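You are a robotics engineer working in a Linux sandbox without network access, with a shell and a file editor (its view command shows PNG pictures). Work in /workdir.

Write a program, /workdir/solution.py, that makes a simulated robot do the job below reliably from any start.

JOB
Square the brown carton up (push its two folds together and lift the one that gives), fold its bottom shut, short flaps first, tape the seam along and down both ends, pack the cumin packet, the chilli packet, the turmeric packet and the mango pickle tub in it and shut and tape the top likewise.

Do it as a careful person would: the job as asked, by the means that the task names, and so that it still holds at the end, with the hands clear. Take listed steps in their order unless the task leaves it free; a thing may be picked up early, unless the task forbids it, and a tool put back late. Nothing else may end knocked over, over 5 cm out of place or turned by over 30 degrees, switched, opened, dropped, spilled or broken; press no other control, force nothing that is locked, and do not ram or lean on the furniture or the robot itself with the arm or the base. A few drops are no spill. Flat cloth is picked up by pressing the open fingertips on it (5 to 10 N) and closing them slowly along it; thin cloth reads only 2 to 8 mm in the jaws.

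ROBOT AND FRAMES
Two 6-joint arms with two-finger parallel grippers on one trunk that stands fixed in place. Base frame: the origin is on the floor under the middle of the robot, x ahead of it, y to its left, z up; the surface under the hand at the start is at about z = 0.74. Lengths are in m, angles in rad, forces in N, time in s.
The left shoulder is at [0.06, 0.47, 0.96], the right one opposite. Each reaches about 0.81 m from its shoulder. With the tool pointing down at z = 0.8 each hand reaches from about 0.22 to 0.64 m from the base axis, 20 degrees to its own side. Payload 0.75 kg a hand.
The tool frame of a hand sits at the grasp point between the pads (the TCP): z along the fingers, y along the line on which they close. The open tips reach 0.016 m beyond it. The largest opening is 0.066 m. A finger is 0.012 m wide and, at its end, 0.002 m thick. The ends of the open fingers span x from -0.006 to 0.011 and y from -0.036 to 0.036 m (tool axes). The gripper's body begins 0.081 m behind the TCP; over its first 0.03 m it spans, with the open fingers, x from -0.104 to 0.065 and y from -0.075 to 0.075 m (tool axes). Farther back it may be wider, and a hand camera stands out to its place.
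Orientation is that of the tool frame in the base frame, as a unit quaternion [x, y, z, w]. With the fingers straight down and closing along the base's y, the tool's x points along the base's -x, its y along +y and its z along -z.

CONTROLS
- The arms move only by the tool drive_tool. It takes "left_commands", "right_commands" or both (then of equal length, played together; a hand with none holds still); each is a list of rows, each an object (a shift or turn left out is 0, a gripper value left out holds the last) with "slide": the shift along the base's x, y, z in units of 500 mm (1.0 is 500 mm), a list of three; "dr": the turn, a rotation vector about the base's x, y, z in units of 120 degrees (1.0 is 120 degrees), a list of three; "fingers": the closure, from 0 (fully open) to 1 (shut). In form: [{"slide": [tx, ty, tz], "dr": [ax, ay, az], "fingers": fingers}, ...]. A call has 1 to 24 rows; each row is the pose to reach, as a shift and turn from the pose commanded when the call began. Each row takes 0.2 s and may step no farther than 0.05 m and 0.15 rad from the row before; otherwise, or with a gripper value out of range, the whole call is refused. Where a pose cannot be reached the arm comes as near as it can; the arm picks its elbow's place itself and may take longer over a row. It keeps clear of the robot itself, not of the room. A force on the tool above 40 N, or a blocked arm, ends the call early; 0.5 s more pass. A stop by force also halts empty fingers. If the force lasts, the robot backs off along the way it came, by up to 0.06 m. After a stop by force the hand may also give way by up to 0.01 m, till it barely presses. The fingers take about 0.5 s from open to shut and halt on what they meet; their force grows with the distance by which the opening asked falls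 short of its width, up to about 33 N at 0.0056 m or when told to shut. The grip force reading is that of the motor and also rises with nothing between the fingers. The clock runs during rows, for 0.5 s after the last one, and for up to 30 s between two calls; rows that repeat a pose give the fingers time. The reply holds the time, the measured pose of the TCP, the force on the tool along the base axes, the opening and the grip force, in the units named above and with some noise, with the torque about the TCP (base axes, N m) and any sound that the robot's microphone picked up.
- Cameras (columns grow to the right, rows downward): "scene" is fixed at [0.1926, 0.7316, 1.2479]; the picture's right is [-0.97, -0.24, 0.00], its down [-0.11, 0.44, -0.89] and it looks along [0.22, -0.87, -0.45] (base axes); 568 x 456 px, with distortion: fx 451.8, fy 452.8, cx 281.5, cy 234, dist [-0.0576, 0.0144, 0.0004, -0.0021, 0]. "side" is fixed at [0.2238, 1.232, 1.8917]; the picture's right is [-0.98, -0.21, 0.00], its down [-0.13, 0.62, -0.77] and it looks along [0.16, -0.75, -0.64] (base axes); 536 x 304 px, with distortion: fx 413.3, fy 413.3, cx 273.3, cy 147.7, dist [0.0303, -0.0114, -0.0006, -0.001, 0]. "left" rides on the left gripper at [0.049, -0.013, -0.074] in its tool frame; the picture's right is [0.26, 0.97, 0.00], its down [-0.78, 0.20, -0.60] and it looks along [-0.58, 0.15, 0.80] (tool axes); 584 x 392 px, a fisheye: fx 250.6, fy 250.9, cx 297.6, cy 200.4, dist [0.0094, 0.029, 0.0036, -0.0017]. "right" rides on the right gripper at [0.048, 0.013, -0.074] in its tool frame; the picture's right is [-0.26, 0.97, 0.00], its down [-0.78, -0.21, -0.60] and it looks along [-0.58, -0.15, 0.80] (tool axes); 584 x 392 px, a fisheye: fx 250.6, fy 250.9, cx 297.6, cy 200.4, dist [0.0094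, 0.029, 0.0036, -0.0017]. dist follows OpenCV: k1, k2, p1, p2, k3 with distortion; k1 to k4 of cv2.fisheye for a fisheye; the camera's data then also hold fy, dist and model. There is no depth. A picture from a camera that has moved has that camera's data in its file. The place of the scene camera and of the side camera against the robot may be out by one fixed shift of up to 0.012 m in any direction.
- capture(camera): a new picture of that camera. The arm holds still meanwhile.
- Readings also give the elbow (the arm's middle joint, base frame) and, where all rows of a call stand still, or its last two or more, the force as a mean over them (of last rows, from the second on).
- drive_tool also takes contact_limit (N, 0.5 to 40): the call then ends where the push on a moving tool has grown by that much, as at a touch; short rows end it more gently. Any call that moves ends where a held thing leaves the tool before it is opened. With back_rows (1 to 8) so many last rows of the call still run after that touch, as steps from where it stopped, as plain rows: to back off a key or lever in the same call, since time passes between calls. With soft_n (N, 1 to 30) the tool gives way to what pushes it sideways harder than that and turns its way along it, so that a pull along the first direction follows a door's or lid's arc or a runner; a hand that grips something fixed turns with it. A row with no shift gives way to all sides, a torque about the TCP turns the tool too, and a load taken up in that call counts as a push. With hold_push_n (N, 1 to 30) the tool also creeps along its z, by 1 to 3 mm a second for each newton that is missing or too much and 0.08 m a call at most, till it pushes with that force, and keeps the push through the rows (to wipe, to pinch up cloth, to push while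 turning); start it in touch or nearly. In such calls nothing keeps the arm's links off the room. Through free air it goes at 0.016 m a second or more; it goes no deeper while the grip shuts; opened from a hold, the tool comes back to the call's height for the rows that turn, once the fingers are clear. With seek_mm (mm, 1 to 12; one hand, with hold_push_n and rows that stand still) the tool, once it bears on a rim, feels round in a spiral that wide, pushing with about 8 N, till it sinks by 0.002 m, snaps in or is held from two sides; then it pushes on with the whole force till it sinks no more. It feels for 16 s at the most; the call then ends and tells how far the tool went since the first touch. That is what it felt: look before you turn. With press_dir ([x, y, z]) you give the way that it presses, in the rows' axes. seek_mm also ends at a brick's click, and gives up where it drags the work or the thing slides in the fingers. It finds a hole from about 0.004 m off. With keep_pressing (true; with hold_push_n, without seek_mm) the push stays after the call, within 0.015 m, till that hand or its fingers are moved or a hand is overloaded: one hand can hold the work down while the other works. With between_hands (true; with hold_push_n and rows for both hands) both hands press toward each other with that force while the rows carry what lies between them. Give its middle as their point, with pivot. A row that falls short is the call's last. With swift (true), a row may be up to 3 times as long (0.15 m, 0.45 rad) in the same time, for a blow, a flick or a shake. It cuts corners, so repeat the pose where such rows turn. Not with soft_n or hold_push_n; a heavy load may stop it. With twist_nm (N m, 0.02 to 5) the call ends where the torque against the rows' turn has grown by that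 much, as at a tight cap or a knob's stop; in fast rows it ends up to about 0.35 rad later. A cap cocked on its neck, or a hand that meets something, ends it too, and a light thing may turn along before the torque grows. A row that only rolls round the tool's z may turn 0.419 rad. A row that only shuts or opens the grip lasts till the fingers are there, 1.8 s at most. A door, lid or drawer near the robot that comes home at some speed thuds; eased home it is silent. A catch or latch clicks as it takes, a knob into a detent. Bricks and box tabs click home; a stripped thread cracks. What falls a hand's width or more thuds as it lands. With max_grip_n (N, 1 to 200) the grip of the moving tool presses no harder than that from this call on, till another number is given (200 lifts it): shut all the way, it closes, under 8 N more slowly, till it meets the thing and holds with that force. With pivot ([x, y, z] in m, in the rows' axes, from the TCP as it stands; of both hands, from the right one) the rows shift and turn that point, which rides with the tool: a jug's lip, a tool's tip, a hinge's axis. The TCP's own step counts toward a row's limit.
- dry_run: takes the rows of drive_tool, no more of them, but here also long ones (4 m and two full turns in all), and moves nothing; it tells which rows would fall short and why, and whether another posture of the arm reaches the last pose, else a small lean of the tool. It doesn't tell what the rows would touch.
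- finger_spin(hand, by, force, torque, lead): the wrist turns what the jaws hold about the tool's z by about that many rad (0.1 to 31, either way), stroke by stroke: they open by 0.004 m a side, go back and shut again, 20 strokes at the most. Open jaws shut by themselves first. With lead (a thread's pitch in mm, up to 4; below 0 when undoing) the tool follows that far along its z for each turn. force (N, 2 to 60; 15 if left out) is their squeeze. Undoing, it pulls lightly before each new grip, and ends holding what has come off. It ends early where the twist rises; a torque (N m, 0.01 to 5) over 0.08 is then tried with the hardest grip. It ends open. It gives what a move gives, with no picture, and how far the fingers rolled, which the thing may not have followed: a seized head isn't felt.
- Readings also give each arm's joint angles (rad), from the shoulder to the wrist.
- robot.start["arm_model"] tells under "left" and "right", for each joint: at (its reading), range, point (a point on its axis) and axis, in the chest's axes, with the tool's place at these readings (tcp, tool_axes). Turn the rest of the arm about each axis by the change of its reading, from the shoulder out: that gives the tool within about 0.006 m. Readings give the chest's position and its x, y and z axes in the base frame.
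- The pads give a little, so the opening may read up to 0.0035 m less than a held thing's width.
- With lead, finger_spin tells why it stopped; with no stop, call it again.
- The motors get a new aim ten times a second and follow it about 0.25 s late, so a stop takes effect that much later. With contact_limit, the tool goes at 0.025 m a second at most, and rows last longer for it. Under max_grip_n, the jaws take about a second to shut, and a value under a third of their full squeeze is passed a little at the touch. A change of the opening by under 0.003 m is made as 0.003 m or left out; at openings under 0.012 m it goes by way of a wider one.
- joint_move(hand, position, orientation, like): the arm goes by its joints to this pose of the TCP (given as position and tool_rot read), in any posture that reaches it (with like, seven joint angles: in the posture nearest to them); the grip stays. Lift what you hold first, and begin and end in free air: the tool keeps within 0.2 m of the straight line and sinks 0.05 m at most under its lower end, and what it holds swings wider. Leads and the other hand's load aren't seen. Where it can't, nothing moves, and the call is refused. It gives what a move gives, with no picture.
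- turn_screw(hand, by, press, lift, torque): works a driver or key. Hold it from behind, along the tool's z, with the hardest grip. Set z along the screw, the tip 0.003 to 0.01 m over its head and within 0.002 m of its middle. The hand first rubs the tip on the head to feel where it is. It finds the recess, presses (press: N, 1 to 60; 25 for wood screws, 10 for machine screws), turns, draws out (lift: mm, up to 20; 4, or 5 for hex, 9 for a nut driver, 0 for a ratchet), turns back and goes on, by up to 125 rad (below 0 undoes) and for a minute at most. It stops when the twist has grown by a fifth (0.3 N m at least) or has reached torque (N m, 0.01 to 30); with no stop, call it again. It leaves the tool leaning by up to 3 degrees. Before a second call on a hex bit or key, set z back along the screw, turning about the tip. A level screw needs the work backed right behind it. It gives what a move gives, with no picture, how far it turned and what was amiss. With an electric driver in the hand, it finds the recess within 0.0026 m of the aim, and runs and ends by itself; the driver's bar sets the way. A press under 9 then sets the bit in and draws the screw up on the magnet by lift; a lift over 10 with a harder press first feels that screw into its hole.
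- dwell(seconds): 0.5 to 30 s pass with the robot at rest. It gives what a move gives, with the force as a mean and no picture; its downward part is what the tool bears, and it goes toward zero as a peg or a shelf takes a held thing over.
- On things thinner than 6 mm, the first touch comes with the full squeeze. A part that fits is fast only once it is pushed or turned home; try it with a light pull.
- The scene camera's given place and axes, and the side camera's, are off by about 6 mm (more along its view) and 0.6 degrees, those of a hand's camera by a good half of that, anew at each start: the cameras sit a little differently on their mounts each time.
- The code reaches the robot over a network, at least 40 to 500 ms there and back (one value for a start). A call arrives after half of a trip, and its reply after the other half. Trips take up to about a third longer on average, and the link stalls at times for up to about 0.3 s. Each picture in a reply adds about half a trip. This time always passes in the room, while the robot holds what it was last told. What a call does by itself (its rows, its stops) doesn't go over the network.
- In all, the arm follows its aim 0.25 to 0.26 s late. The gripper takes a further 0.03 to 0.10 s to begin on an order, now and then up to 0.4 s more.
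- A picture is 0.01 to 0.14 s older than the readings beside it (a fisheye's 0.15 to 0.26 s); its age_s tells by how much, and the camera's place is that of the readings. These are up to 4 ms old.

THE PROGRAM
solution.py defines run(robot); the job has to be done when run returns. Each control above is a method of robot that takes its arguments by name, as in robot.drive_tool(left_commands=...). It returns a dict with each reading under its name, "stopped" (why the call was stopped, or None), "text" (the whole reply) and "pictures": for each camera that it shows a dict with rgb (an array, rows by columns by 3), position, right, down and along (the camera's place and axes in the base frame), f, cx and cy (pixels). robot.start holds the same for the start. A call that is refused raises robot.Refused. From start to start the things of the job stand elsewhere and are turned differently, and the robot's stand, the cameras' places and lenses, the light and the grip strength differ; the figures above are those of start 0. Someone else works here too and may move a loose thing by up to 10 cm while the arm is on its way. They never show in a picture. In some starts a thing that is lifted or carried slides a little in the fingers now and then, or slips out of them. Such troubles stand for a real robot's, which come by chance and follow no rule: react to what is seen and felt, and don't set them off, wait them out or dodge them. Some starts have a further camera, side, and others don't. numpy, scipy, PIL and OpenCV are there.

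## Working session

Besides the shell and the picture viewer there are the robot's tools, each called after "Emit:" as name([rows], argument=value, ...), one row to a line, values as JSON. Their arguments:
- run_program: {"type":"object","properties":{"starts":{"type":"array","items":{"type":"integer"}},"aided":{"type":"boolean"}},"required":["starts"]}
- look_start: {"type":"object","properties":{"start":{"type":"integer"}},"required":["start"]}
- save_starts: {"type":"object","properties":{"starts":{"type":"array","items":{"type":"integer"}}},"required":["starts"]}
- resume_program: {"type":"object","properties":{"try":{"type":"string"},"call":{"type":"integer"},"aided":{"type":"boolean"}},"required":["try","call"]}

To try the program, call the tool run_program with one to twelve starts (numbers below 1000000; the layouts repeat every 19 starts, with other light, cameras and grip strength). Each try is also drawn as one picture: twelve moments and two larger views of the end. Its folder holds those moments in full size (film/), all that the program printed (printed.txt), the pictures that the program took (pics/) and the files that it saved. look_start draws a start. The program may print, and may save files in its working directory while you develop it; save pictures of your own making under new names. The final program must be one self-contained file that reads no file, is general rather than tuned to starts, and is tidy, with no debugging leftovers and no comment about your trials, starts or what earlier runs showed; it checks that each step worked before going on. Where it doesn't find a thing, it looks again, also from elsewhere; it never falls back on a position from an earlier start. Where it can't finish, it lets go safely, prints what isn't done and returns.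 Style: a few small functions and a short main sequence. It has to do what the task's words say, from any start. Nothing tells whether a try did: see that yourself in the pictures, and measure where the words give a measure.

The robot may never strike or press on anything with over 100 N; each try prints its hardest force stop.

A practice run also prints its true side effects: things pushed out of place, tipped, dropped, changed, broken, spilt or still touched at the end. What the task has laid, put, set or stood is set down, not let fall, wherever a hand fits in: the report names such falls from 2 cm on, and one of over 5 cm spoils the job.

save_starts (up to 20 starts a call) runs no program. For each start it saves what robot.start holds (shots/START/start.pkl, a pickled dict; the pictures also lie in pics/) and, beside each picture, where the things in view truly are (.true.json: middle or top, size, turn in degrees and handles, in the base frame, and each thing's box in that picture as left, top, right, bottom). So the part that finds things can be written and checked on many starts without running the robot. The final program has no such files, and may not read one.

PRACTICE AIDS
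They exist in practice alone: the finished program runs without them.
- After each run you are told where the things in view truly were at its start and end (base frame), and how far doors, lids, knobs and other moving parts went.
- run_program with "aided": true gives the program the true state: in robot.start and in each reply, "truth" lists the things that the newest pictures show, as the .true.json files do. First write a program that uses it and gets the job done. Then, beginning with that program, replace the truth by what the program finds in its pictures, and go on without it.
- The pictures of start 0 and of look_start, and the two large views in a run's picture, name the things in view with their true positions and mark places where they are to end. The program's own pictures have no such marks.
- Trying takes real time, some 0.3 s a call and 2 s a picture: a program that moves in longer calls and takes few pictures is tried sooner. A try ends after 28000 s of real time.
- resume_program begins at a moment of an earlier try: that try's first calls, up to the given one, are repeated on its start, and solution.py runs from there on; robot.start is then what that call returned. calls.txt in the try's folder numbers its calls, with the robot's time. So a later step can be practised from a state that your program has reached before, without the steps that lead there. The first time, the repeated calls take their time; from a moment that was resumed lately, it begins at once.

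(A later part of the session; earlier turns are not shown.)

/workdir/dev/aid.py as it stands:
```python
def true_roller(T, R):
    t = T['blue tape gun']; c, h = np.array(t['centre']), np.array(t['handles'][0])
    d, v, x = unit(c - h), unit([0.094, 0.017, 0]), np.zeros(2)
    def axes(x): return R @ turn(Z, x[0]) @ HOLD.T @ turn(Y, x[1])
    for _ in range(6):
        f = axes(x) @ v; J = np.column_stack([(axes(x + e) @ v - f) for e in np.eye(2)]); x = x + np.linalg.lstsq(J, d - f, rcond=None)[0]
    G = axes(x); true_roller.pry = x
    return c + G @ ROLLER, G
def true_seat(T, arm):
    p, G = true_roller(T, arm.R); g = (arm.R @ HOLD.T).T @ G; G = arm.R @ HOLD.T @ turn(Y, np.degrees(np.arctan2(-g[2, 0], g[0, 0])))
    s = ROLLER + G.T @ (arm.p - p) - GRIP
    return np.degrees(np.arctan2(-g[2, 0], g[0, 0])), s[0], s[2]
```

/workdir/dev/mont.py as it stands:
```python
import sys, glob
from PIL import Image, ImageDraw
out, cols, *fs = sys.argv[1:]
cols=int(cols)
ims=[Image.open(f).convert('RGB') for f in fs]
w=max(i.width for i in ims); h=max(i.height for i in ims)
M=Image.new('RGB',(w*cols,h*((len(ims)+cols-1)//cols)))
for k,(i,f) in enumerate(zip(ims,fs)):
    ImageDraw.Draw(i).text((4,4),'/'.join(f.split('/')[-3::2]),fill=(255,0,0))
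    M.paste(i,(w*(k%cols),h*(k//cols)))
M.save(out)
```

```bash
cd /workdir && cat src/50_closing.py && ls runs/079_start281 && tail -c 1500 runs/079_start274/calls.txt
```

```text
# ---------------------------------------------------------------- folding the flaps

def fold_short_flaps(rig, box):
    """With the seam across the table, bends both short flaps well past level, so that they stay nearly shut."""
    def pose(hand, angle, off=0.0, radius=0.05):
        s, inward = SIDE[hand], box.axes[:, 0] * SIDE[hand]
        point, normal = box.flap(2 + int(s), angle, radius, s * 0.02)
        lean = np.interp(angle, [0, 45, 125], [42, 36, 22])
        R = turn(box.axes[:, 0], -12) @ turn(np.cross(Z, inward), -lean) @ frame(-Z, box.axes[:, 0])
        return *touching(point + normal * off, R, normal), -normal * 3 * (off == 0)

    rig.travel(*both(pose, (0, 0.04, 0.11)), fingers=dict(left=1, right=1))
    rig.move(*both(pose, (0, 0.018)))
    rig.move(*both(pose, *[(angle,) for angle in np.linspace(5, 130, 9)]), free=False, step=0.013)
    rig.robot.dwell(seconds=8)
    rig.move(*both(pose, (105,), (85,), (68, 0.004), (60, 0.03), (60, 0.08)), free=False, step=0.02)
    box.flaps[[1, 3]] = 76


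def fold_far_flap(rig, box, pincher):
    """One hand holds the short flaps level while the other bends the far long flap over them."""
    holder, inward = HANDS[pincher == 'left'], box.axes[:, 0] * SIDE[pincher]

    def hold(up):
        return tip_at(box.at(0, 0.028, up), leaning(-box.axes[:, 1], 4) @ turn(Z, 180))

    def pinch(angle, depth):
        point, normal = box.flap(0, angle, 0.058)
        return tip_at(point - normal * CARD / 2 - inward * (0.101 - depth), frame(inward, normal * SIDE[pincher]))

    rig.travel(**{holder: [hold(0.1)], pincher: [pinch(0, -0.07)]}, fingers=dict(left=0, right=0))
    rig.move(**{holder: [hold(0.045)], pincher: [pinch(0, -0.02)]})
    rig.go(holder, hold(-0.018), free=False, step=0.01)
    rig.go(pincher, pinch(0, 0.018), step=0.015)
    rig.go(pincher, fingers=1, free=False)
    rig.go(pincher, *[pinch(angle, 0.018) for angle in (15, 30, 45)], free=False, spin=0.09)
    rig.go(holder, hold(0.09), free=False)
    rig.go(pincher, *[pinch(angle, 0.018) for angle in (60, 78)], free=False, spin=0.09)
    rig.robot.dwell(seconds=5)
    rig.go(pincher, *[pinch(angle, 0.018) for angle in (60, 45)], free=False)
    rig.go(pincher, fingers=0.7, free=False)
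    rig.go(pincher, pinch(45, -0.05), free=False)
    rig.go(pincher, (rig.arm[pincher].p + Z * 0.1, None), free=False)
    box.flaps[:] = 42, 88, 0, 88


def swing(rig, box, goal, by):
    """The left hand takes the upright near or left flap and slides the carton to the goal, turning it by so many degrees."""
    def pose(share, up):
        Q = turn(Z, box.yaw + 90 + by * share)
        return box.at(z=up) + (goal - box.middle) * share + Q @ X * (WIDTH + CARD) / 2, Q @ leaning(-Y, 10)

    park(rig, 'right')
    rig.travel([pose(0, 0.115)], fingers=dict(left=0.2))
    rig.go('left', pose(0, 0.055), step=0.015)
    rig.go('left', fingers=1, free=False)
    rig.go('left', *[pose(share, 0.057) for share in np.linspace(0.1, 1, 10)], free=False, step=0.015, spin=0.08)
    rig.go('left', fingers=0.3, free=False)
    rig.go('left', pose(1, 0.12))
    box.moved(goal, box.yaw + by)


def fold_long_flaps(rig, box):
    """With the seam pointing away, one right finger presses its flap shut and the other backs the wall against the left hand."""
    def left(angle, off=0.0, push=0.0, radius=0.063):
        point, normal = box.flap(2, angle, radius - angle / 12000)
        return *touching(point + normal * off, leaning(-box.axes[:, 1], 46), normal), -normal * push

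    def right(angle, off=0.0, down=0.0, inward=0.0, radius=0.056):
        point, normal = box.flap(0, angle, radius)
        R = box.axes @ turn(X, 30) @ leaning(X, 8)
        return *tip_at(point + normal * (off + 0.001) - R[:, 1] * 0.033, R), box.axes @ [0, inward, -down]

    rig.travel([left(0, 0.04, radius=0.11)], [right(20, 0.05, radius=0.11)], fingers=dict(left=1, right=0))
    rig.move([left(0, 0.015)], [right(30, 0.015)])
    rig.go('right', *[right(angle) for angle in (40, 55, 70, 85)], right(90, 0, 18), free=False, step=0.014)
    angles = range(0, 91, 15)
    rig.move([left(angle, 0, 6) for angle in angles], [right(90, 0, 18, 7 * np.cos(np.radians(angle))) for angle in angles],
             free=False, step=0.012)
    rig.move([left(90, 0, 10)], [right(90, 0, 10)], free=False)
    rig.robot.dwell(seconds=6)
    rig.move(*[[pose(70), pose(50, 0.008), pose(40, 0.06)] for pose in (left, right)], free=False, step=0.02)
    box.flaps[:] = 52, 88, 52, 88


def over_seam(box, up):
    """The left hand over the near end of the seam, its camera looking along it."""
    return touching(box.at(-0.08, 0, 0.002 + up), leaning(box.axes[:, 0], 25), Z, 0.066)


def hold_seam(rig, box):
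    """The left hand's open fingers press both long flaps down at the near end."""
    rig.travel([over_seam(box, 0.09)], fingers=dict(left=0))
    rig.go('left', over_seam(box, 0.06))
    rig.go('left', over_seam(box, 0.008), (*over_seam(box, 0), -Z * 18), free=False, step=0.012)
    box.flaps[:] = 90


def hold_edge(rig, box):
    """The left hand leaves the seam to the tape and holds the carton down by its left flap."""
    def pose(up):
        return touching(box.at(0, 0.06, 0.003 + up), box.axes @ turn(X, -40) @ leaning(X, 10), Z)

    p = rig.arm['left'].p + Z * 0.02
    rig.go('left', (p, None), free=False)
    rig.go('left', (p + box.axes @ [0, 0.08, 0.02], None), pose(0.03), fingers=1)
    rig.go('left', pose(0.005), (*pose(0), -Z * 14), step=0.01, free=False)


calls.txt
film
film.png
pics
printed.txt
solution.py
0 s drive_tool
49 85.9 s drive_tool
50 86.9 s drive_tool
51 87.8 s drive_tool
52 88.7 s drive_tool
53 89.7 s drive_tool
54 90.8 s drive_tool
55 92.1 s drive_tool
56 93.4 s drive_tool
57 94.8 s drive_tool
58 96.1 s drive_tool
59 97.7 s drive_tool
60 99.4 s drive_tool
61 101.2 s drive_tool
62 103.5 s drive_tool
63 104.7 s drive_tool
64 108.0 s drive_tool
65 109.0 s drive_tool
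66 110.0 s drive_tool
67 110.9 s drive_tool
68 111.8 s drive_tool
69 113.1 s drive_tool
70 114.7 s drive_tool
71 117.0 s drive_tool
72 120.7 s dwell
73 123.8 s drive_tool
74 126.9 s drive_tool
75 127.1 s capture
76 127.4 s capture
77 132.0 s drive_tool
78 133.8 s drive_tool
79 134.9 s drive_tool
80 137.1 s drive_tool
81 140.0 s drive_tool
82 141.6 s drive_tool
83 143.1 s drive_tool
84 144.4 s drive_tool
85 146.2 s drive_tool
86 151.4 s drive_tool
87 151.7 s capture
88 152.0 s capture
89 155.9 s drive_tool
90 157.0 s drive_tool
91 160.9 s drive_tool
92 169.7 s dwell
93 172.2 s drive_tool
94 175.0 s drive_tool
95 175.2 s capture
96 175.6 s capture
97 182.4 s drive_tool
98 184.8 s drive_tool
99 186.1 s drive_tool
100 188.2 s drive_tool
101 189.6 s drive_tool
102 191.0 s drive_tool
103 193.5 s drive_tool
104 195.1 s drive_tool
105 197.2 s drive_tool
106 202.9 s dwell
107 204.8 s drive_tool
108 205.9 s drive_tool
109 207.0 s drive_tool
110 208.4 s drive_tool
111 212.9 s drive_tool
112 213.2 s capture
113 213.5 s capture
114 217.2 s drive_tool
115 218.1 s drive_tool
116 219.8 s drive_tool
117 221.1 s drive_tool
```

```bash
cd /workdir && cat src/10_motion.py
```

```text
"""Squares a carton up, tapes its bottom, packs four goods in it and tapes its top, with two soft arms.

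Things are found by fitting their shapes to the hand cameras' pictures. Each step is looked at afterwards and
repeated if it did not work. The main sequence is STEPS, at the end of the file.
"""
from collections import namedtuple
from contextlib import suppress
from copy import copy
from functools import partial
from itertools import product

import cv2
import numpy as np
from scipy.linalg import block_diag
from scipy.spatial import cKDTree
from scipy.spatial.transform import Rotation

HANDS = ('left', 'right')
TABLE = 0.74
X, Y, Z = np.eye(3)


class Failed(Exception):
    """A step that could not be done."""


class Stopped(Failed):
    """A move that ended early: it was blocked, or the hand lost what it held."""


# ---------------------------------------------------------------- geometry

def unit(v):
    v = np.asarray(v, float)
    return v / np.linalg.norm(v, axis=-1, keepdims=True)


def turn(axis, degrees):
    return Rotation.from_rotvec(np.radians(degrees) * np.asarray(axis, float)).as_matrix()


def rotmat(v):
    return Rotation.from_rotvec(v).as_matrix()


def rotvec(R):
    return Rotation.from_matrix(R).as_rotvec()


def frame(z, y):
    """Tool axes with the fingers along z, closing along y."""
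    z = unit(z)
    y = unit(y - z * np.dot(y, z))
    return np.column_stack([np.cross(y, z), y, z])


def wrap(angle):
    return (angle + np.pi) % (2 * np.pi) - np.pi


# ---------------------------------------------------------------- arm model

SIDE = {'left': -1.0, 'right': 1.0}
UPPER, UPPER_BEND, FOREARM, HAND = 0.30585, 0.19595, 0.3, 0.1997
JOINT_LOW = np.array([-3.05, -1.81, 0.22, -3.05, -1.83, -3.05])
JOINT_HIGH = np.array([3.05, 1.22, 3.10, 3.05, 2.19, 3.05])
JOINT_STEP = np.array([0.08, 0.09, 0.1, 0.14, 0.13, 0.14])
JOINT_PLAY = np.array([0.0044, 0.012, 0.009, 0.003, 0.003, 0.005])
JOINT_SAG = np.array([0.0, 0.044, 0.023, 0.066, 0.054, 0.017])
JOINT_STIFFNESS = np.array([68.0, 220.0, 260.0, 120.0, 150.0, 40.0])

# The errors to be found for each hand: its camera's shift and turn on the mount, and the offsets of the joints.
BIAS = {'left': slice(0, 12), 'right': slice(12, 24)}
BIAS_SPREAD = np.repeat([0.003, 0.005, 0.02, 0.045] * 2, 3)


def shoulder(hand):
    return np.array([0.06, -0.47 * SIDE[hand], 0.96])


def about_z(a):
    c, s = np.cos(a), np.sin(a)
    return np.array([[c, -s, 0], [s, c, 0], [0, 0, 1.0]])


def about_y(a):
    c, s = np.cos(a), np.sin(a)
    return np.array([[c, 0, s], [0, 1.0, 0], [-s, 0, c]])


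def chain(hand, q):
    """Tool pose, and the axis and a point of each joint."""
    s, base = SIDE[hand], shoulder(hand)
    waist = about_z(s * q[0])
    elbow = base + UPPER * (waist @ about_y(q[1] + UPPER_BEND))[:, 2]
    forearm = waist @ about_y(q[1] + q[2])
    wrist = elbow + FOREARM * forearm[:, 2]
    rolled = forearm @ about_z(s * q[3])
    R = rolled @ about_y(q[4]) @ about_z(s * q[5])
    axes = np.array([s * Z, waist[:, 1], waist[:, 1], s * forearm[:, 2], rolled[:, 1], s * R[:, 2]])
    return wrist + HAND * R[:, 2], R, axes, np.array([base, base, elbow, wrist, wrist, wrist])


def joints_for(hand, p, R, like=None):
    """Joint angles for a tool pose (nearest to like), or None if it is too far."""
    s, w = SIDE[hand], p - HAND * R[:, 2] - shoulder(hand)
    heading, out = np.arctan2(w[1], w[0]), np.hypot(w[0], w[1])
    cosine = (w @ w - UPPER ** 2 - FOREARM ** 2) / (2 * UPPER * FOREARM)
    if abs(cosine) > 1:
        return None
    bend = np.arccos(cosine)
    lean = np.arctan2(out, w[2]) - np.arctan2(FOREARM * np.sin(bend), UPPER + FOREARM * cosine)
    M = (about_z(heading) @ about_y(lean + bend)).T @ R
    roll, spin = np.arctan2(M[1, 2], M[0, 2]), np.arctan2(M[2, 1], -M[2, 0])
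    pitch = np.arccos(np.clip(M[2, 2], -1, 1))
    arm = [s * heading, lean - UPPER_BEND, bend + UPPER_BEND]
    q = np.array(arm + [s * roll, pitch, s * spin])
    like = np.array(arm + [0, 0.3, 0]) if like is None else like
    return min((q, other_wrist(q)), key=lambda q: np.abs(q - like).sum())


def in_reach(hand, p, R):
    """The pose, drawn level toward the shoulder as far as the arm needs."""
    w = p - HAND * R[:, 2] - shoulder(hand)
    return p - unit(w * [1, 1, 0]) * max(0, np.hypot(*w[:2]) - np.sqrt(0.585 ** 2 - w[2] ** 2)), R


def other_wrist(q):
    return np.array([*q[:3], wrap(q[3] + np.pi), -q[4], wrap(q[5] + np.pi)])


def joint_margin(q):
    return -1.0 if q is None else np.minimum(q - JOINT_LOW, JOINT_HIGH - q).min()


def straightened(hand, a, b, count):
    """Postures from a to b in which the wrist's joints turn evenly and the tool keeps to a straight line."""
    path = np.linspace(a, b, count + 1)[1:]
    for q, wanted in zip(path, np.linspace(chain(hand, a)[0], chain(hand, b)[0], count + 1)[1:]):
        for _ in range(6):
            p, _, axes, points = chain(hand, q)
            J = np.cross(axes[:3], p - points[:3])
            q[:3] += np.linalg.solve(J @ J.T + 0.002 * np.eye(3), J @ (wanted - p))
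            q[:] = np.clip(q, JOINT_LOW + [0, 0, 0.2, 0, 0, 0], JOINT_HIGH)
    return path


def sag(hand, q):
    """How far the joints give under the hand's weight."""
    _, R, axes, points = chain(hand, q)
    weight_at = points[3] + 0.1 * R[:, 2] - 0.012 * R[:, 0]
    return JOINT_SAG * np.einsum('ij,ij->i', np.cross(weight_at - points, -Z), axes)


def give(hand, q, push, at):
    """How far the joints give when a point of the tool pushes with this force."""
    p, R, axes, points = chain(hand, q)
    return np.einsum('ij,ij->i', np.cross(p + R @ at - points, push), axes) / JOINT_STIFFNESS


class Arm:
    """Turns wanted tool poses into commands that allow for the joints' play and sag."""

    def __init__(self, hand, reply):
        self.hand, self.offset, self.shut = hand, np.zeros(6), False
        self.read(reply)
        self.play = np.zeros(6)
        self.carry()
        self.rest()

    def carry(self, weight=0.0, centre=0 * Z, tip=0 * Z):
        """Notes the weight in the hand, where it acts and with which point it pushes (tool axes)."""
        self.weight, self.centre, self.tip = weight, centre, tip

    def droop(self, q):
        return sag(self.hand, q) - give(self.hand, q, self.weight * Z, self.centre)

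    def read(self, reply):
        get = lambda key: np.array(reply[f'{self.hand}_{key}'], float)
        self.joints = np.delete(get('joint angles'), 2)
        self.p, self.R = chain(self.hand, self.joints + self.offset)[:2]
        self.force, self.opening, self.squeeze = get('force'), float(get('opening')), float(get('gripper_force'))

    def correct(self, offset):
        """Takes new errors of the joints' readings; the arm stays where it is."""
        self.q, self.offset = self.q + offset - self.offset, offset
        self.p, self.R = chain(self.hand, self.joints + offset)[:2]
        self.aim = (*self.pose_at(self.q)[:2], self.aim[2])

    def rest(self):
        """Takes the pose that is read as the wanted one."""
        self.shift, self.twist = np.zeros(3), np.eye(3)
        self.aim, self.q = (self.p, self.R, np.zeros(3)), self.joints + self.offset
        self.sent = chain(self.hand, self.joints - self.droop(self.q))[:2]

    def solve(self, p, R, like):
        q = joints_for(self.hand, p + self.shift, self.twist @ R, like)
        if q is None:
            raise Failed(f'the {self.hand} hand cannot reach {np.round(p, 3)}')
        return q

    def rows_to(self, p, R):
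        """How many rows the joints need for a short step."""
        return int(np.clip(np.ceil((np.abs(self.solve(p, R, self.q) - self.q) / JOINT_STEP).max() / 1.5), 1, 8))

    def command(self, p, R, push):
        self.aim, q = (p, R, push), self.solve(p, R, self.q)
        self.play = np.clip(self.play + 5 * (q - self.q), -JOINT_PLAY, JOINT_PLAY)
        self.q = q
        return chain(self.hand, q - self.offset + self.play - self.droop(q) + give(self.hand, q, push, self.tip))[:2]

    def posture(self, p, R, bend):
        """Joint angles for a pose, the wrist bent to the side that bend's sign gives."""
        q = self.solve(p, R, self.q)
        return other_wrist(q) if q[4] * bend < 0 else q

    def pose_at(self, q):
        p, R = chain(self.hand, q)[:2]
        return p - self.shift, self.twist.T @ R, np.zeros(3)

    def learn(self):
        """Takes what a move through free air fell short into the next commands."""
        self.shift = self.shift + self.aim[0] - self.p
        if np.linalg.norm(self.shift) > 0.023:
            self.shift, self.twist = np.zeros(3), np.eye(3)
            raise Stopped(f'something was in the way of the {self.hand} hand')
        self.twist = rotmat(np.clip(rotvec(self.aim[1] @ self.R.T @ self.twist), -0.12, 0.12))
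        q = joints_for(self.hand, self.aim[0] + self.shift, self.twist @ self.aim[1], self.q)
        self.q = self.q if q is None else q


class Rig:
    """Both arms and the cameras."""

    def __init__(self, robot):
        self.robot, self.reply, self.heard = robot, robot.start, ''
        self.arm = {hand: Arm(hand, robot.start) for hand in HANDS}
        self.whites = {hand: [] for hand in HANDS}
        self.bias, self.certainty = np.zeros(len(BIAS_SPREAD)), np.diag(BIAS_SPREAD ** -2.0)

    def calibrate(self, bias, certainty):
        self.bias, self.certainty = bias, certainty
        for hand, arm in self.arm.items():
            arm.correct(bias[BIAS[hand]][6:])

    def take(self, reply):
        self.reply = reply
        for arm in self.arm.values():
            arm.read(reply)

    def send(self, poses, fingers, options):
        rows = {}
        for hand, path in poses.items():
            p0, R0 = self.arm[hand].sent
            rows[f'{hand}_commands'] = [dict(slide=((p - p0) / 0.5).tolist(), dr=(rotvec(R @ R0.T) / np.radians(120)).tolist())
                                        for p, R in path]
            if hand in fingers:
                closures = np.atleast_1d(fingers[hand])
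                self.arm[hand].shut = closures[-1] == 1
                for row, closure in zip(rows[f'{hand}_commands'], np.linspace(closures[0], closures[-1], len(path))):
                    row['fingers'] = float(closure)
        self.take(self.robot.drive_tool(**rows, **options))
        self.heard += self.reply['text'].partition('heard:')[2].split('\n')[0]
        for hand, path in poses.items():
            self.arm[hand].sent = path[-1]

    def follow(self, paths, fingers={}, free=True, **options):
        """Plays equally long lists of close poses; free tells that they end in free air."""
        poses = {hand: [] for hand in paths}
        for k in range(len(next(iter(paths.values())))):
            count = max(self.arm[hand].rows_to(*path[k][:2]) for hand, path in paths.items())
            for hand, path in paths.items():
                poses[hand] += [self.arm[hand].command(*pose) for pose in between(self.arm[hand].aim, path[k], count)]
        poses = subdivide(poses, {hand: self.arm[hand].sent for hand in poses})
        for k in range(0, len(next(iter(poses.values()))), 24):
            self.send({hand: path[k:k + 24] for hand, path in poses.items()}, fingers, options)
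            if self.reply['stopped']:
                for hand in poses:
                    self.arm[hand].rest()
                raise Stopped(self.reply['stopped'])
        for hand in paths if free else ():
            self.arm[hand].learn()

    def move(self, left=None, right=None, fingers={}, step=0.035, spin=0.11, **options):
        """Straight moves through poses (position, axes[, push]); None keeps the last; two hands go in step."""
        ways = {hand: way for hand, way in zip(HANDS, (left, right)) if way}
        last = {hand: self.arm[hand].aim for hand in ways}
        paths = {hand: [] for hand in ways}
        for k in range(max(map(len, ways.values()))):
            goal = {hand: [old if new is None else np.asarray(new, float)
                           for old, new in zip(last[hand], (*way[min(k, len(way) - 1)], np.zeros(3)))]
                    for hand, way in ways.items()}
            count = max(steps_between(last[hand], goal[hand], step, spin) for hand in ways)
            for hand in ways:
                paths[hand] += between(last[hand], goal[hand], count)
            last = goal
        self.follow(paths, fingers, **options)

    def travel(self, left=None, right=None, fingers={}, **options):
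        """Like move, but the wrist's joints turn evenly: for changes of posture in free air."""
        ways = {hand: way for hand, way in zip(HANDS, (left, right)) if way}
        last = {hand: self.arm[hand].q for hand in ways}
        paths = {hand: [] for hand in ways}
        for k in range(max(map(len, ways.values()))):
            goal = {hand: self.arm[hand].posture(*way[min(k, len(way) - 1)][:2], last[hand][4]) for hand, way in ways.items()}
            count = max(1, *(int(np.ceil((np.abs(goal[hand] - last[hand]) / JOINT_STEP).max())) for hand in ways))
            for hand in ways:
                paths[hand] += [self.arm[hand].pose_at(q) for q in straightened(hand, last[hand], goal[hand], count)]
            last = goal
        self.follow(paths, fingers, **options)

    def go(self, hand, *way, fingers=None, **options):
        self.move(**{hand: way or [(None, None)]}, fingers={} if fingers is None else {hand: fingers}, **options)

    def look(self, hand):
        picture = self.robot.capture(camera=hand)['pictures'][hand]
        return Camera(picture, hand, self.arm[hand].joints, self.bias, self.whites[hand])


def steps_between(a, b, step, spin):
    far = max(np.linalg.norm(b[0] - a[0]) / step, np.linalg.norm(rotvec(b[1] @ a[1].T)) / spin,
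              *(np.linalg.norm(new - old) / 5 for old, new in zip(a[2:], b[2:])))
    return max(1, int(np.ceil(far - 1e-6)))


def between(a, b, count):
    v = rotvec(b[1] @ a[1].T)
    return [(a[0] + (b[0] - a[0]) * t, rotmat(v * t) @ a[1], *(old + (new - old) * t for old, new in zip(a[2:], b[2:])))
            for t in np.arange(1, count + 1) / count]


def subdivide(paths, last):
    """Splits the rows that are longer than the controller takes."""
    out = {hand: [] for hand in paths}
    for k in range(len(next(iter(paths.values())))):
        count = max(steps_between(last[hand], path[k], 0.049, 0.147) for hand, path in paths.items())
        for hand, path in paths.items():
            out[hand] += between(last[hand], path[k], count)
        last = {hand: path[k] for hand, path in paths.items()}
    return out


def leaning(toward, degrees):
    """Tool axes with the fingers pointing down and so many degrees toward a level direction, the hand camera behind."""
    side = np.cross(Z, toward)
    return turn(side, -degrees) @ frame(-Z, side)


def tip_at(point, R):
    """The pose with the middle of the fingertips at a point."""
    return np.asarray(point) - R @ [0.0025, 0, 0.016], R


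def touching(point, R, normal, opening=0.0):
    """The pose in which the fingertips just touch a plane at a point."""
    return tip_at(point + normal * (np.abs(normal @ R[:, :2]) @ [0.0075, opening / 2 + 0.003]), R)


def both(pose, *steps):
    """The ways of the two hands through pose(hand, *step)."""
    return [[pose(hand, *step) for step in steps] for hand in HANDS]


def park(rig, *hands):
    ways = {hand: [([0.30, -SIDE[hand] * 0.30, 1.04], leaning(X, 0))] for hand in hands}
    rig.travel(**ways, fingers=dict.fromkeys(hands, 0))


def draw_back(rig, hand, height):
    """Draws a hand back along its fingers and lifts it to a height at least."""
    arm = rig.arm[hand]
    back = arm.p - arm.R[:, 2] * 0.04
    rig.go(hand, (back, arm.R), in_reach(hand, np.maximum(back, [-1, -1, height]), arm.R), free=False, step=0.02)


def withdraw(rig):
    """Eases both hands, lets go of what they hold and takes them clear."""
    fingers = {hand: 0 for hand, arm in rig.arm.items() if arm.opening > 0.001}
    with suppress(Failed):
        rig.move(*[[(arm.p, None)] for arm in rig.arm.values()], fingers, free=False, max_grip_n=200)
    for hand, arm in rig.arm.items():
        arm.carry()
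        with suppress(Failed):
            draw_back(rig, hand, 1.02)
        arm.rest()
```

```bash
cd /workdir && cat mk.sh dev/x3.py dev/dbg.py | head -150; ls runs/079_start281/pics | wc -l; ls runs/079_start281/pics | tail -70 | tr '\n' ' '; head -5 runs/079_start281/calls.txt; cat runs/079_start281/printed.txt
```

```text
#!/bin/bash
# mk.sh [-r RUN CALL]... files...
cd /workdir; RES="RESUMES = {}"
while [ "$1" = "-r" ]; do RES="$RES
$(python3 - "$2" "$3" <<'PY'
import sys,pickle,base64,glob
n=int(sys.argv[2]); L=pickle.load(open(f'runs/{sys.argv[1]}/log.pkl','rb'))
e=[e for e in L if e['n']<=n and 'state' in e][-1]; t=[x['o']['time_s'] for x in L if x['n']<=n and 'time_s' in x['o']][-1]
print(f"RESUMES[{t}] = ({n}, {base64.b64encode(pickle.dumps((e['state'],e['memo'],e['TRUTH'])))!r})")
PY
)"; shift 3; done
{ cat src/[0-8]*.py dev/dbg.py dev/aid.py "$@"; echo "$RES"; } > solution.py; python3 -m py_compile solution.py; date
_sight = sight_gun
def sight_gun(rig, gun):
    SC.clear(); ok = _sight(rig, gun); _state(rig); t = ''
    if TRUTH.get('blue tape gun', {}).get('n', -1) >= NCALL[0] - 1:
        d, a, b = true_seat(TRUTH, rig.arm['right']); tip = gun.hold.T @ (ROLLER - gun.grip) - (turn(Y, -d) @ HOLD).T @ (ROLLER - GRIP - [a, 0, b])
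        t = f"true {ri([d, a * 1000, b * 1000])} roller err {ri(gun.hold @ tip * 1000)}"
    note('SIGHT', r3(max(SC), 2), 'seen', ri([np.degrees(rotvec(HOLD @ gun.hold.T)[1]), *(gun.grip - GRIP)[::2] * 1000]), t)
    return ok
def trial(job): steps(job)
_ts = tape_shows; TS = []
def tape_shows(*a): o = _ts(*a); TS.append(o); return o
def _w(name):
    f = globals()[name]
    def g(*a): TS.clear(); o = f(*a); note('  contrast', r3(TS, 2)); return o
    globals()[name] = g
_w('seam_is_taped'); _w('ends_are_taped')
# ---- development logging (never part of the final program)
import pickle, traceback, sys, base64
def say(*a):
    with open('say.txt', 'a') as f: print(*a, file=f)
def note(*a):
    say(*a)
    with open("note.txt", "a") as f: print(f'#{NCALL[0]}', *a, file=f)
def r3(x, n=3): return np.round(np.asarray(x, float), n).tolist()
def ri(x): return str(np.int32(np.round(x)).tolist()).replace(' ', '')
RIG = []; JOB = []; LOG = []; TRUTH = {}; NCALL = [0]; MEMO = {}
def _note(o):
    for t in o.get('truth') or []: TRUTH[t['name'].replace('brown carton ', '')] = dict(t, n=NCALL[0])
def flaps(): return ' '.join(f"{''.join(w[0] for w in k.split()[:2])}={v['now']:.0f}" for k, v in sorted(TRUTH.items()) if 'now' in v and v['n'] >= NCALL[0] - 1 and abs(v['now']) > 3.5 and abs(v['now'] - 90) > 3.5 and k not in ('back wall', 'right wall'))
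def tline():
    c = TRUTH.get('brown carton')
    return f"C{ri(np.array(c['centre']) * 1000)} {c['yaw']:.0f} {c.get('tilt')} " + flaps() if c else ''
class Spy:
    def __init__(s, robot): s.r = robot; s.start = robot.start; s.Refused = robot.Refused; _note(robot.start)
    def __getattr__(s, name):
        def call(**kw):
            o = getattr(s.r, name)(**kw); NCALL[0] += 1; _note(o)
            LOG.append(dict(n=NCALL[0], name=name, kw=kw, o={k: v for k, v in o.items() if k not in ('pictures', 'truth')}, pic=(o.get('pictures') or {}).get(kw.get('camera')), cam=kw.get('camera'), bias=RIG[0].bias, TRUTH=dict(TRUTH)))
            return o
        return call
_follow = Rig.follow
def _logged(s, paths, fingers={}, free=True, **options):
    aims = {h: v[-1] for h, v in paths.items()}; n0 = len(s.heard); fr = sys._getframe(1)
    while fr.f_code.co_name in ('move', 'go', 'travel', 'roll', 'f2'): fr = fr.f_back
    try: _follow(s, paths, fingers, free, **options)
    finally:
        line = f"#{NCALL[0]} {s.reply['time_s']:.0f}s {fr.f_code.co_name}"
        for h, (p, R, *_) in aims.items():
            a = s.arm[h]; line += f" {h[0].upper()}{ri(p * 1000)} e{ri((a.p - p) * 1000)} {np.degrees(np.linalg.norm(rotvec(a.R @ R.T))):.0f}d F{ri(a.force)} o{a.opening*1000:.0f}"
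        _state(s); say(line, tline(), s.heard[n0:], s.reply['stopped'] or '')
        if s.heard[n0:] or s.reply['stopped']: note(fr.f_code.co_name, s.heard[n0:], s.reply['stopped'] or '')
Rig.follow = _logged
def _state(rig):
    if not LOG: return
    LOG[-1]['state'] = {h: dict(a.__dict__) for h, a in rig.arm.items()}; MEMO['bias'] = rig.bias, rig.certainty; MEMO['whites'] = rig.whites
    MEMO['job'] = {k: (type(v).__name__, v.__dict__) for k, v in JOB[0].__dict__.items() if isinstance(v, Thing)}
    LOG[-1]['memo'] = pickle.dumps(MEMO)
def true_pose(th):
    get = lambda k: TRUTH[k] if k in TRUTH and TRUTH[k]['n'] >= NCALL[0] - 1 else None
    if isinstance(th, LyingCarton):
        t = get('brown carton'); return t and [*t['centre'][:2], t['yaw'] + 90]
    if isinstance(th, Carton):
        f, b, t = get('brown carton'), get('back wall'), get('inside')
        if f and b: return [*(np.array(f['centre']) + b['centre'])[:2] / 2, f['yaw']]
        return t and [*t['top'][:2], t['yaw']]
    t = get('blue tape gun' if th.name == 'tape gun' else th.name)
    return t and [*t['centre'][:2], t['yaw'] + 90 * ('packet' in th.name)]
SC = []; _rough, _fit, _rec = rough_pose, fit, recognise
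def rough_pose(*a): o = _rough(*a); SC.append(o[0]); return o
def fit(*a, **k):
    o = _fit(*a, **k); SC.append(o[1])
    if k.get('learn'): note('calibrated', r3(o[0]), r3(o[1], 2), *[ri(RIG[0].bias[BIAS[h]] * np.repeat([1000, 57.3, 57.3, 57.3], 3)) for h in HANDS])
    return o
def recognise(rig, th, cams, *a, **k):
    SC.clear(); m0, y0 = th.middle, th.yaw; ok = _rec(rig, th, cams, *a, **k); t = true_pose(th); _state(rig)
    note(th.name.split()[0], 'ok' if ok else 'NOT FOUND', r3(SC, 2), ri([*th.middle[:2] * 1000, th.yaw]), 'vs expected', ri([*(th.middle - m0)[:2] * 1000, (th.yaw - y0 + 90) % 180 - 90]),
         'err ' + ri([*(th.middle[:2] - t[:2]) * 1000, (th.yaw - t[2] + 90) % 180 - 90]) if t else '', ri(th.flaps) if hasattr(th, 'flaps') else '', ri(th.corner) if hasattr(th, 'corner') else '', flaps() if th.name == 'carton' else '')
    return ok
def _wrap(name):
    f = globals()[name]
    def g(*a, **k): o = f(*a, **k); note(name, o); return o
    globals()[name] = g
for _n in ('along_inside', 'seam_is_taped', 'ends_are_taped'): _wrap(_n)
def steps(job, first=0, last=99):
    for k, (name, step) in enumerate(STEPS.items()):
        if first <= k <= last: note('=====', k, name, f"{job.rig.reply['time_s']:.0f}s"); step(job); dump()
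    if last == 99: park(job.rig, *HANDS); note('===== END', f"{job.rig.reply['time_s']:.0f}s")
def dump(): pickle.dump(LOG, open('log.pkl', 'wb'))
def run(robot):
    RESUME = RESUMES and robot.start.get('time_s', 1) > 0 and RESUMES[min(RESUMES, key=lambda t: abs(t - robot.start['time_s']))]
    if RESUME: NCALL[0] = RESUME[0]
    rig = Rig(Spy(robot)); RIG.append(rig); job = Job(rig); JOB.append(job)
    if RESUME:
        st, memo, truth = pickle.loads(base64.b64decode(RESUME[1]))
        MEMO.update(pickle.loads(memo))
        for k, v in truth.items(): TRUTH.setdefault(k, v)
        for h, d in st.items(): rig.arm[h].__dict__.update(d)
        rig.bias, rig.certainty = MEMO['bias']; rig.whites = MEMO.get('whites', rig.whites)
        for k, (cls, d) in MEMO['job'].items(): o = object.__new__(globals()[cls]); o.__dict__.update(d); setattr(job, k, o)
        if 'left_position' in robot.start: rig.take(robot.start)
    try: trial(job)
    except Exception as e: note('EXC', repr(e), [f.name for f in traceback.extract_tb(e.__traceback__)][2:]); print(repr(e))
    dump()
286
486_right.json 486_right.png 490_right.json 490_right.png 502_left.json 502_left.png 509_left.json 509_left.png 511_left.json 511_left.png 531_left.json 531_left.png 542_left.json 542_left.png 543_right.json 543_right.png 545_left.json 545_left.png 546_right.json 546_right.png 550_right.json 550_right.png 561_left.json 561_left.png 570_left.json 570_left.png 572_left.json 572_left.png 587_left.json 587_left.png 598_left.json 598_left.png 599_right.json 599_right.png 601_left.json 601_left.png 602_right.json 602_right.png 606_right.json 606_right.png 618_left.json 618_left.png 625_left.json 625_left.png 627_left.json 627_left.png 642_left.json 642_left.png 652_left.json 652_left.png 653_right.json 653_right.png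 655_left.json 655_left.png 656_right.json 656_right.png 660_right.json 660_right.png 671_left.json 671_left.png 679_left.json 679_left.png 681_left.json 681_left.png 696_left.json 696_left.png 707_left.json 707_left.png 708_right.json 708_right.png 1 2.3 s drive_tool
2 2.6 s capture
3 3.1 s capture
4 5.9 s drive_tool
5 6.2 s capture
Stopped: could not tape the seam. Not done: tape the top, put the tape gun back.
```

View /workdir/runs/079_start281/film.png

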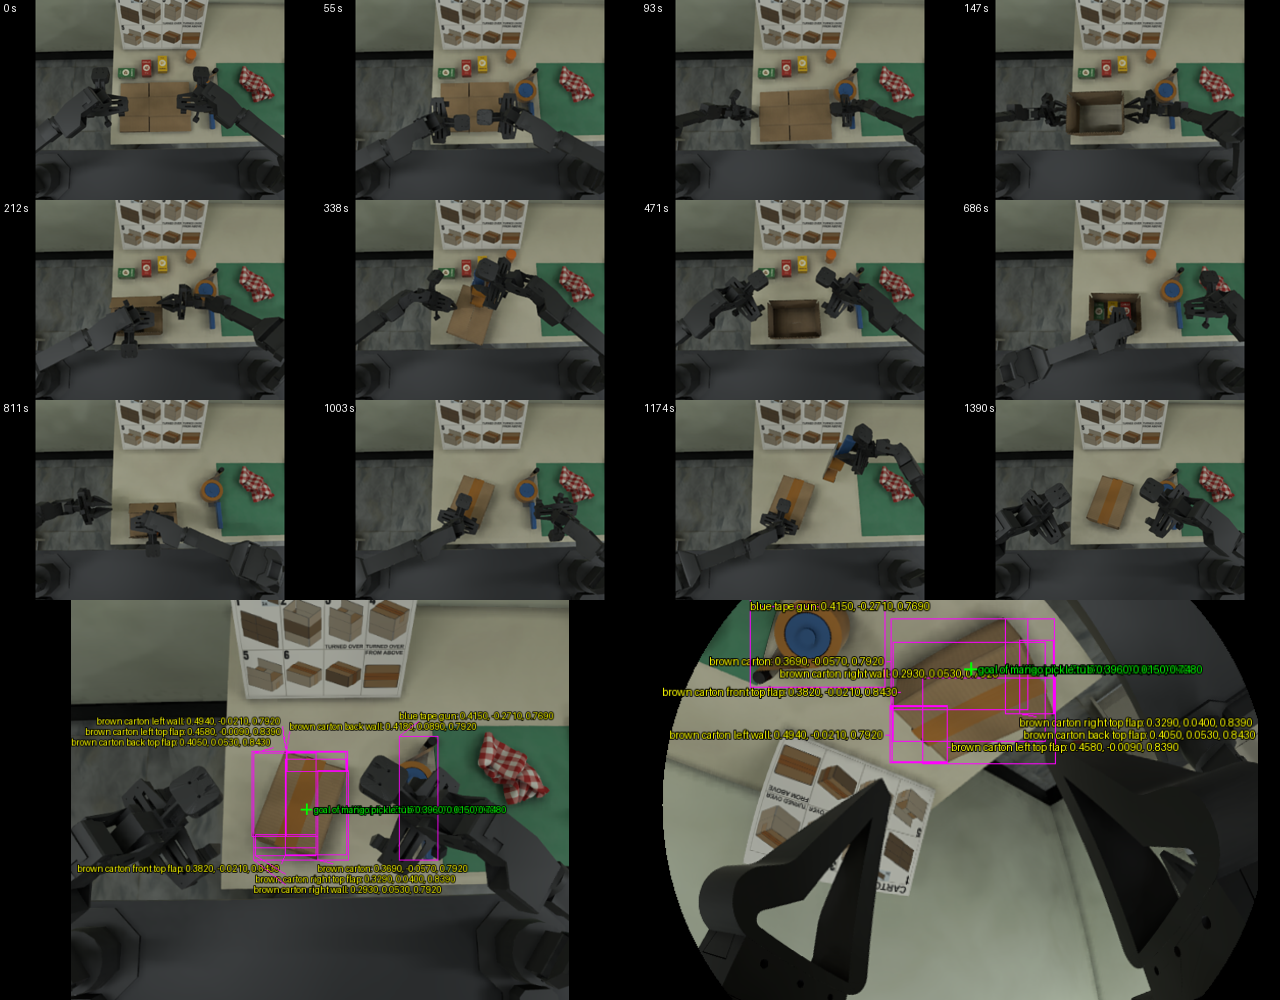

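```bash
cd /workdir && P=runs/079_start281/pics; python3 dev/mont.py tmp/m.png 4 $P/502_left.png $P/509_left.png $P/511_left.png $P/531_left.png $P/542_left.png $P/543_right.png $P/598_left.png $P/599_right.png $P/652_left.png $P/653_right.png $P/707_left.png $P/708_right.png; sed -n '500,545p' runs/079_start281/calls.txt | awk '{printf "%s:%s ", $1,$2}'; ls runs/079_start282/pics | grep png | tail -48 | tr '\n' ' '
```

```text
500:1041.7 501:1042.7 502:1045.4 503:1047.6 504:1049.4 505:1049.8 506:1052.0 507:1053.0 508:1056.9 509:1058.5 510:1060.3 511:1061.3 512:1063.0 513:1063.3 514:1067.2 515:1067.5 516:1069.7 517:1072.7 518:1074.8 519:1080.4 520:1085.2 521:1087.7 522:1089.7 523:1091.5 524:1094.4 525:1098.6 526:1100.6 527:1102.0 528:1106.1 529:1108.7 530:1109.0 531:1111.6 532:1114.6 533:1116.2 534:1122.0 535:1123.8 536:1125.3 537:1128.5 538:1134.2 539:1135.8 540:1136.1 541:1136.6 542:1141.2 543:1141.5 544:1142.0 545:1145.8 480_left.png 481_right.png 483_left.png 484_right.png 492_left.png 493_right.png 509_left.png 510_right.png 521_left.png 522_right.png 531_left.png 532_right.png 535_left.png 536_right.png 540_right.png 551_left.png 558_left.png 561_left.png 585_left.png 594_left.png 595_right.png 597_left.png 598_right.png 602_right.png 614_left.png 621_left.png 623_left.png 646_left.png 659_left.png 660_right.png 663_left.png 664_right.png 668_right.png 679_left.png 687_left.png 689_left.png 709_left.png 718_left.png 719_right.png 721_left.png 722_right.png 727_right.png 738_left.png 745_left.png 747_left.png 770_left.png 783_left.png 784_right.png 
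```

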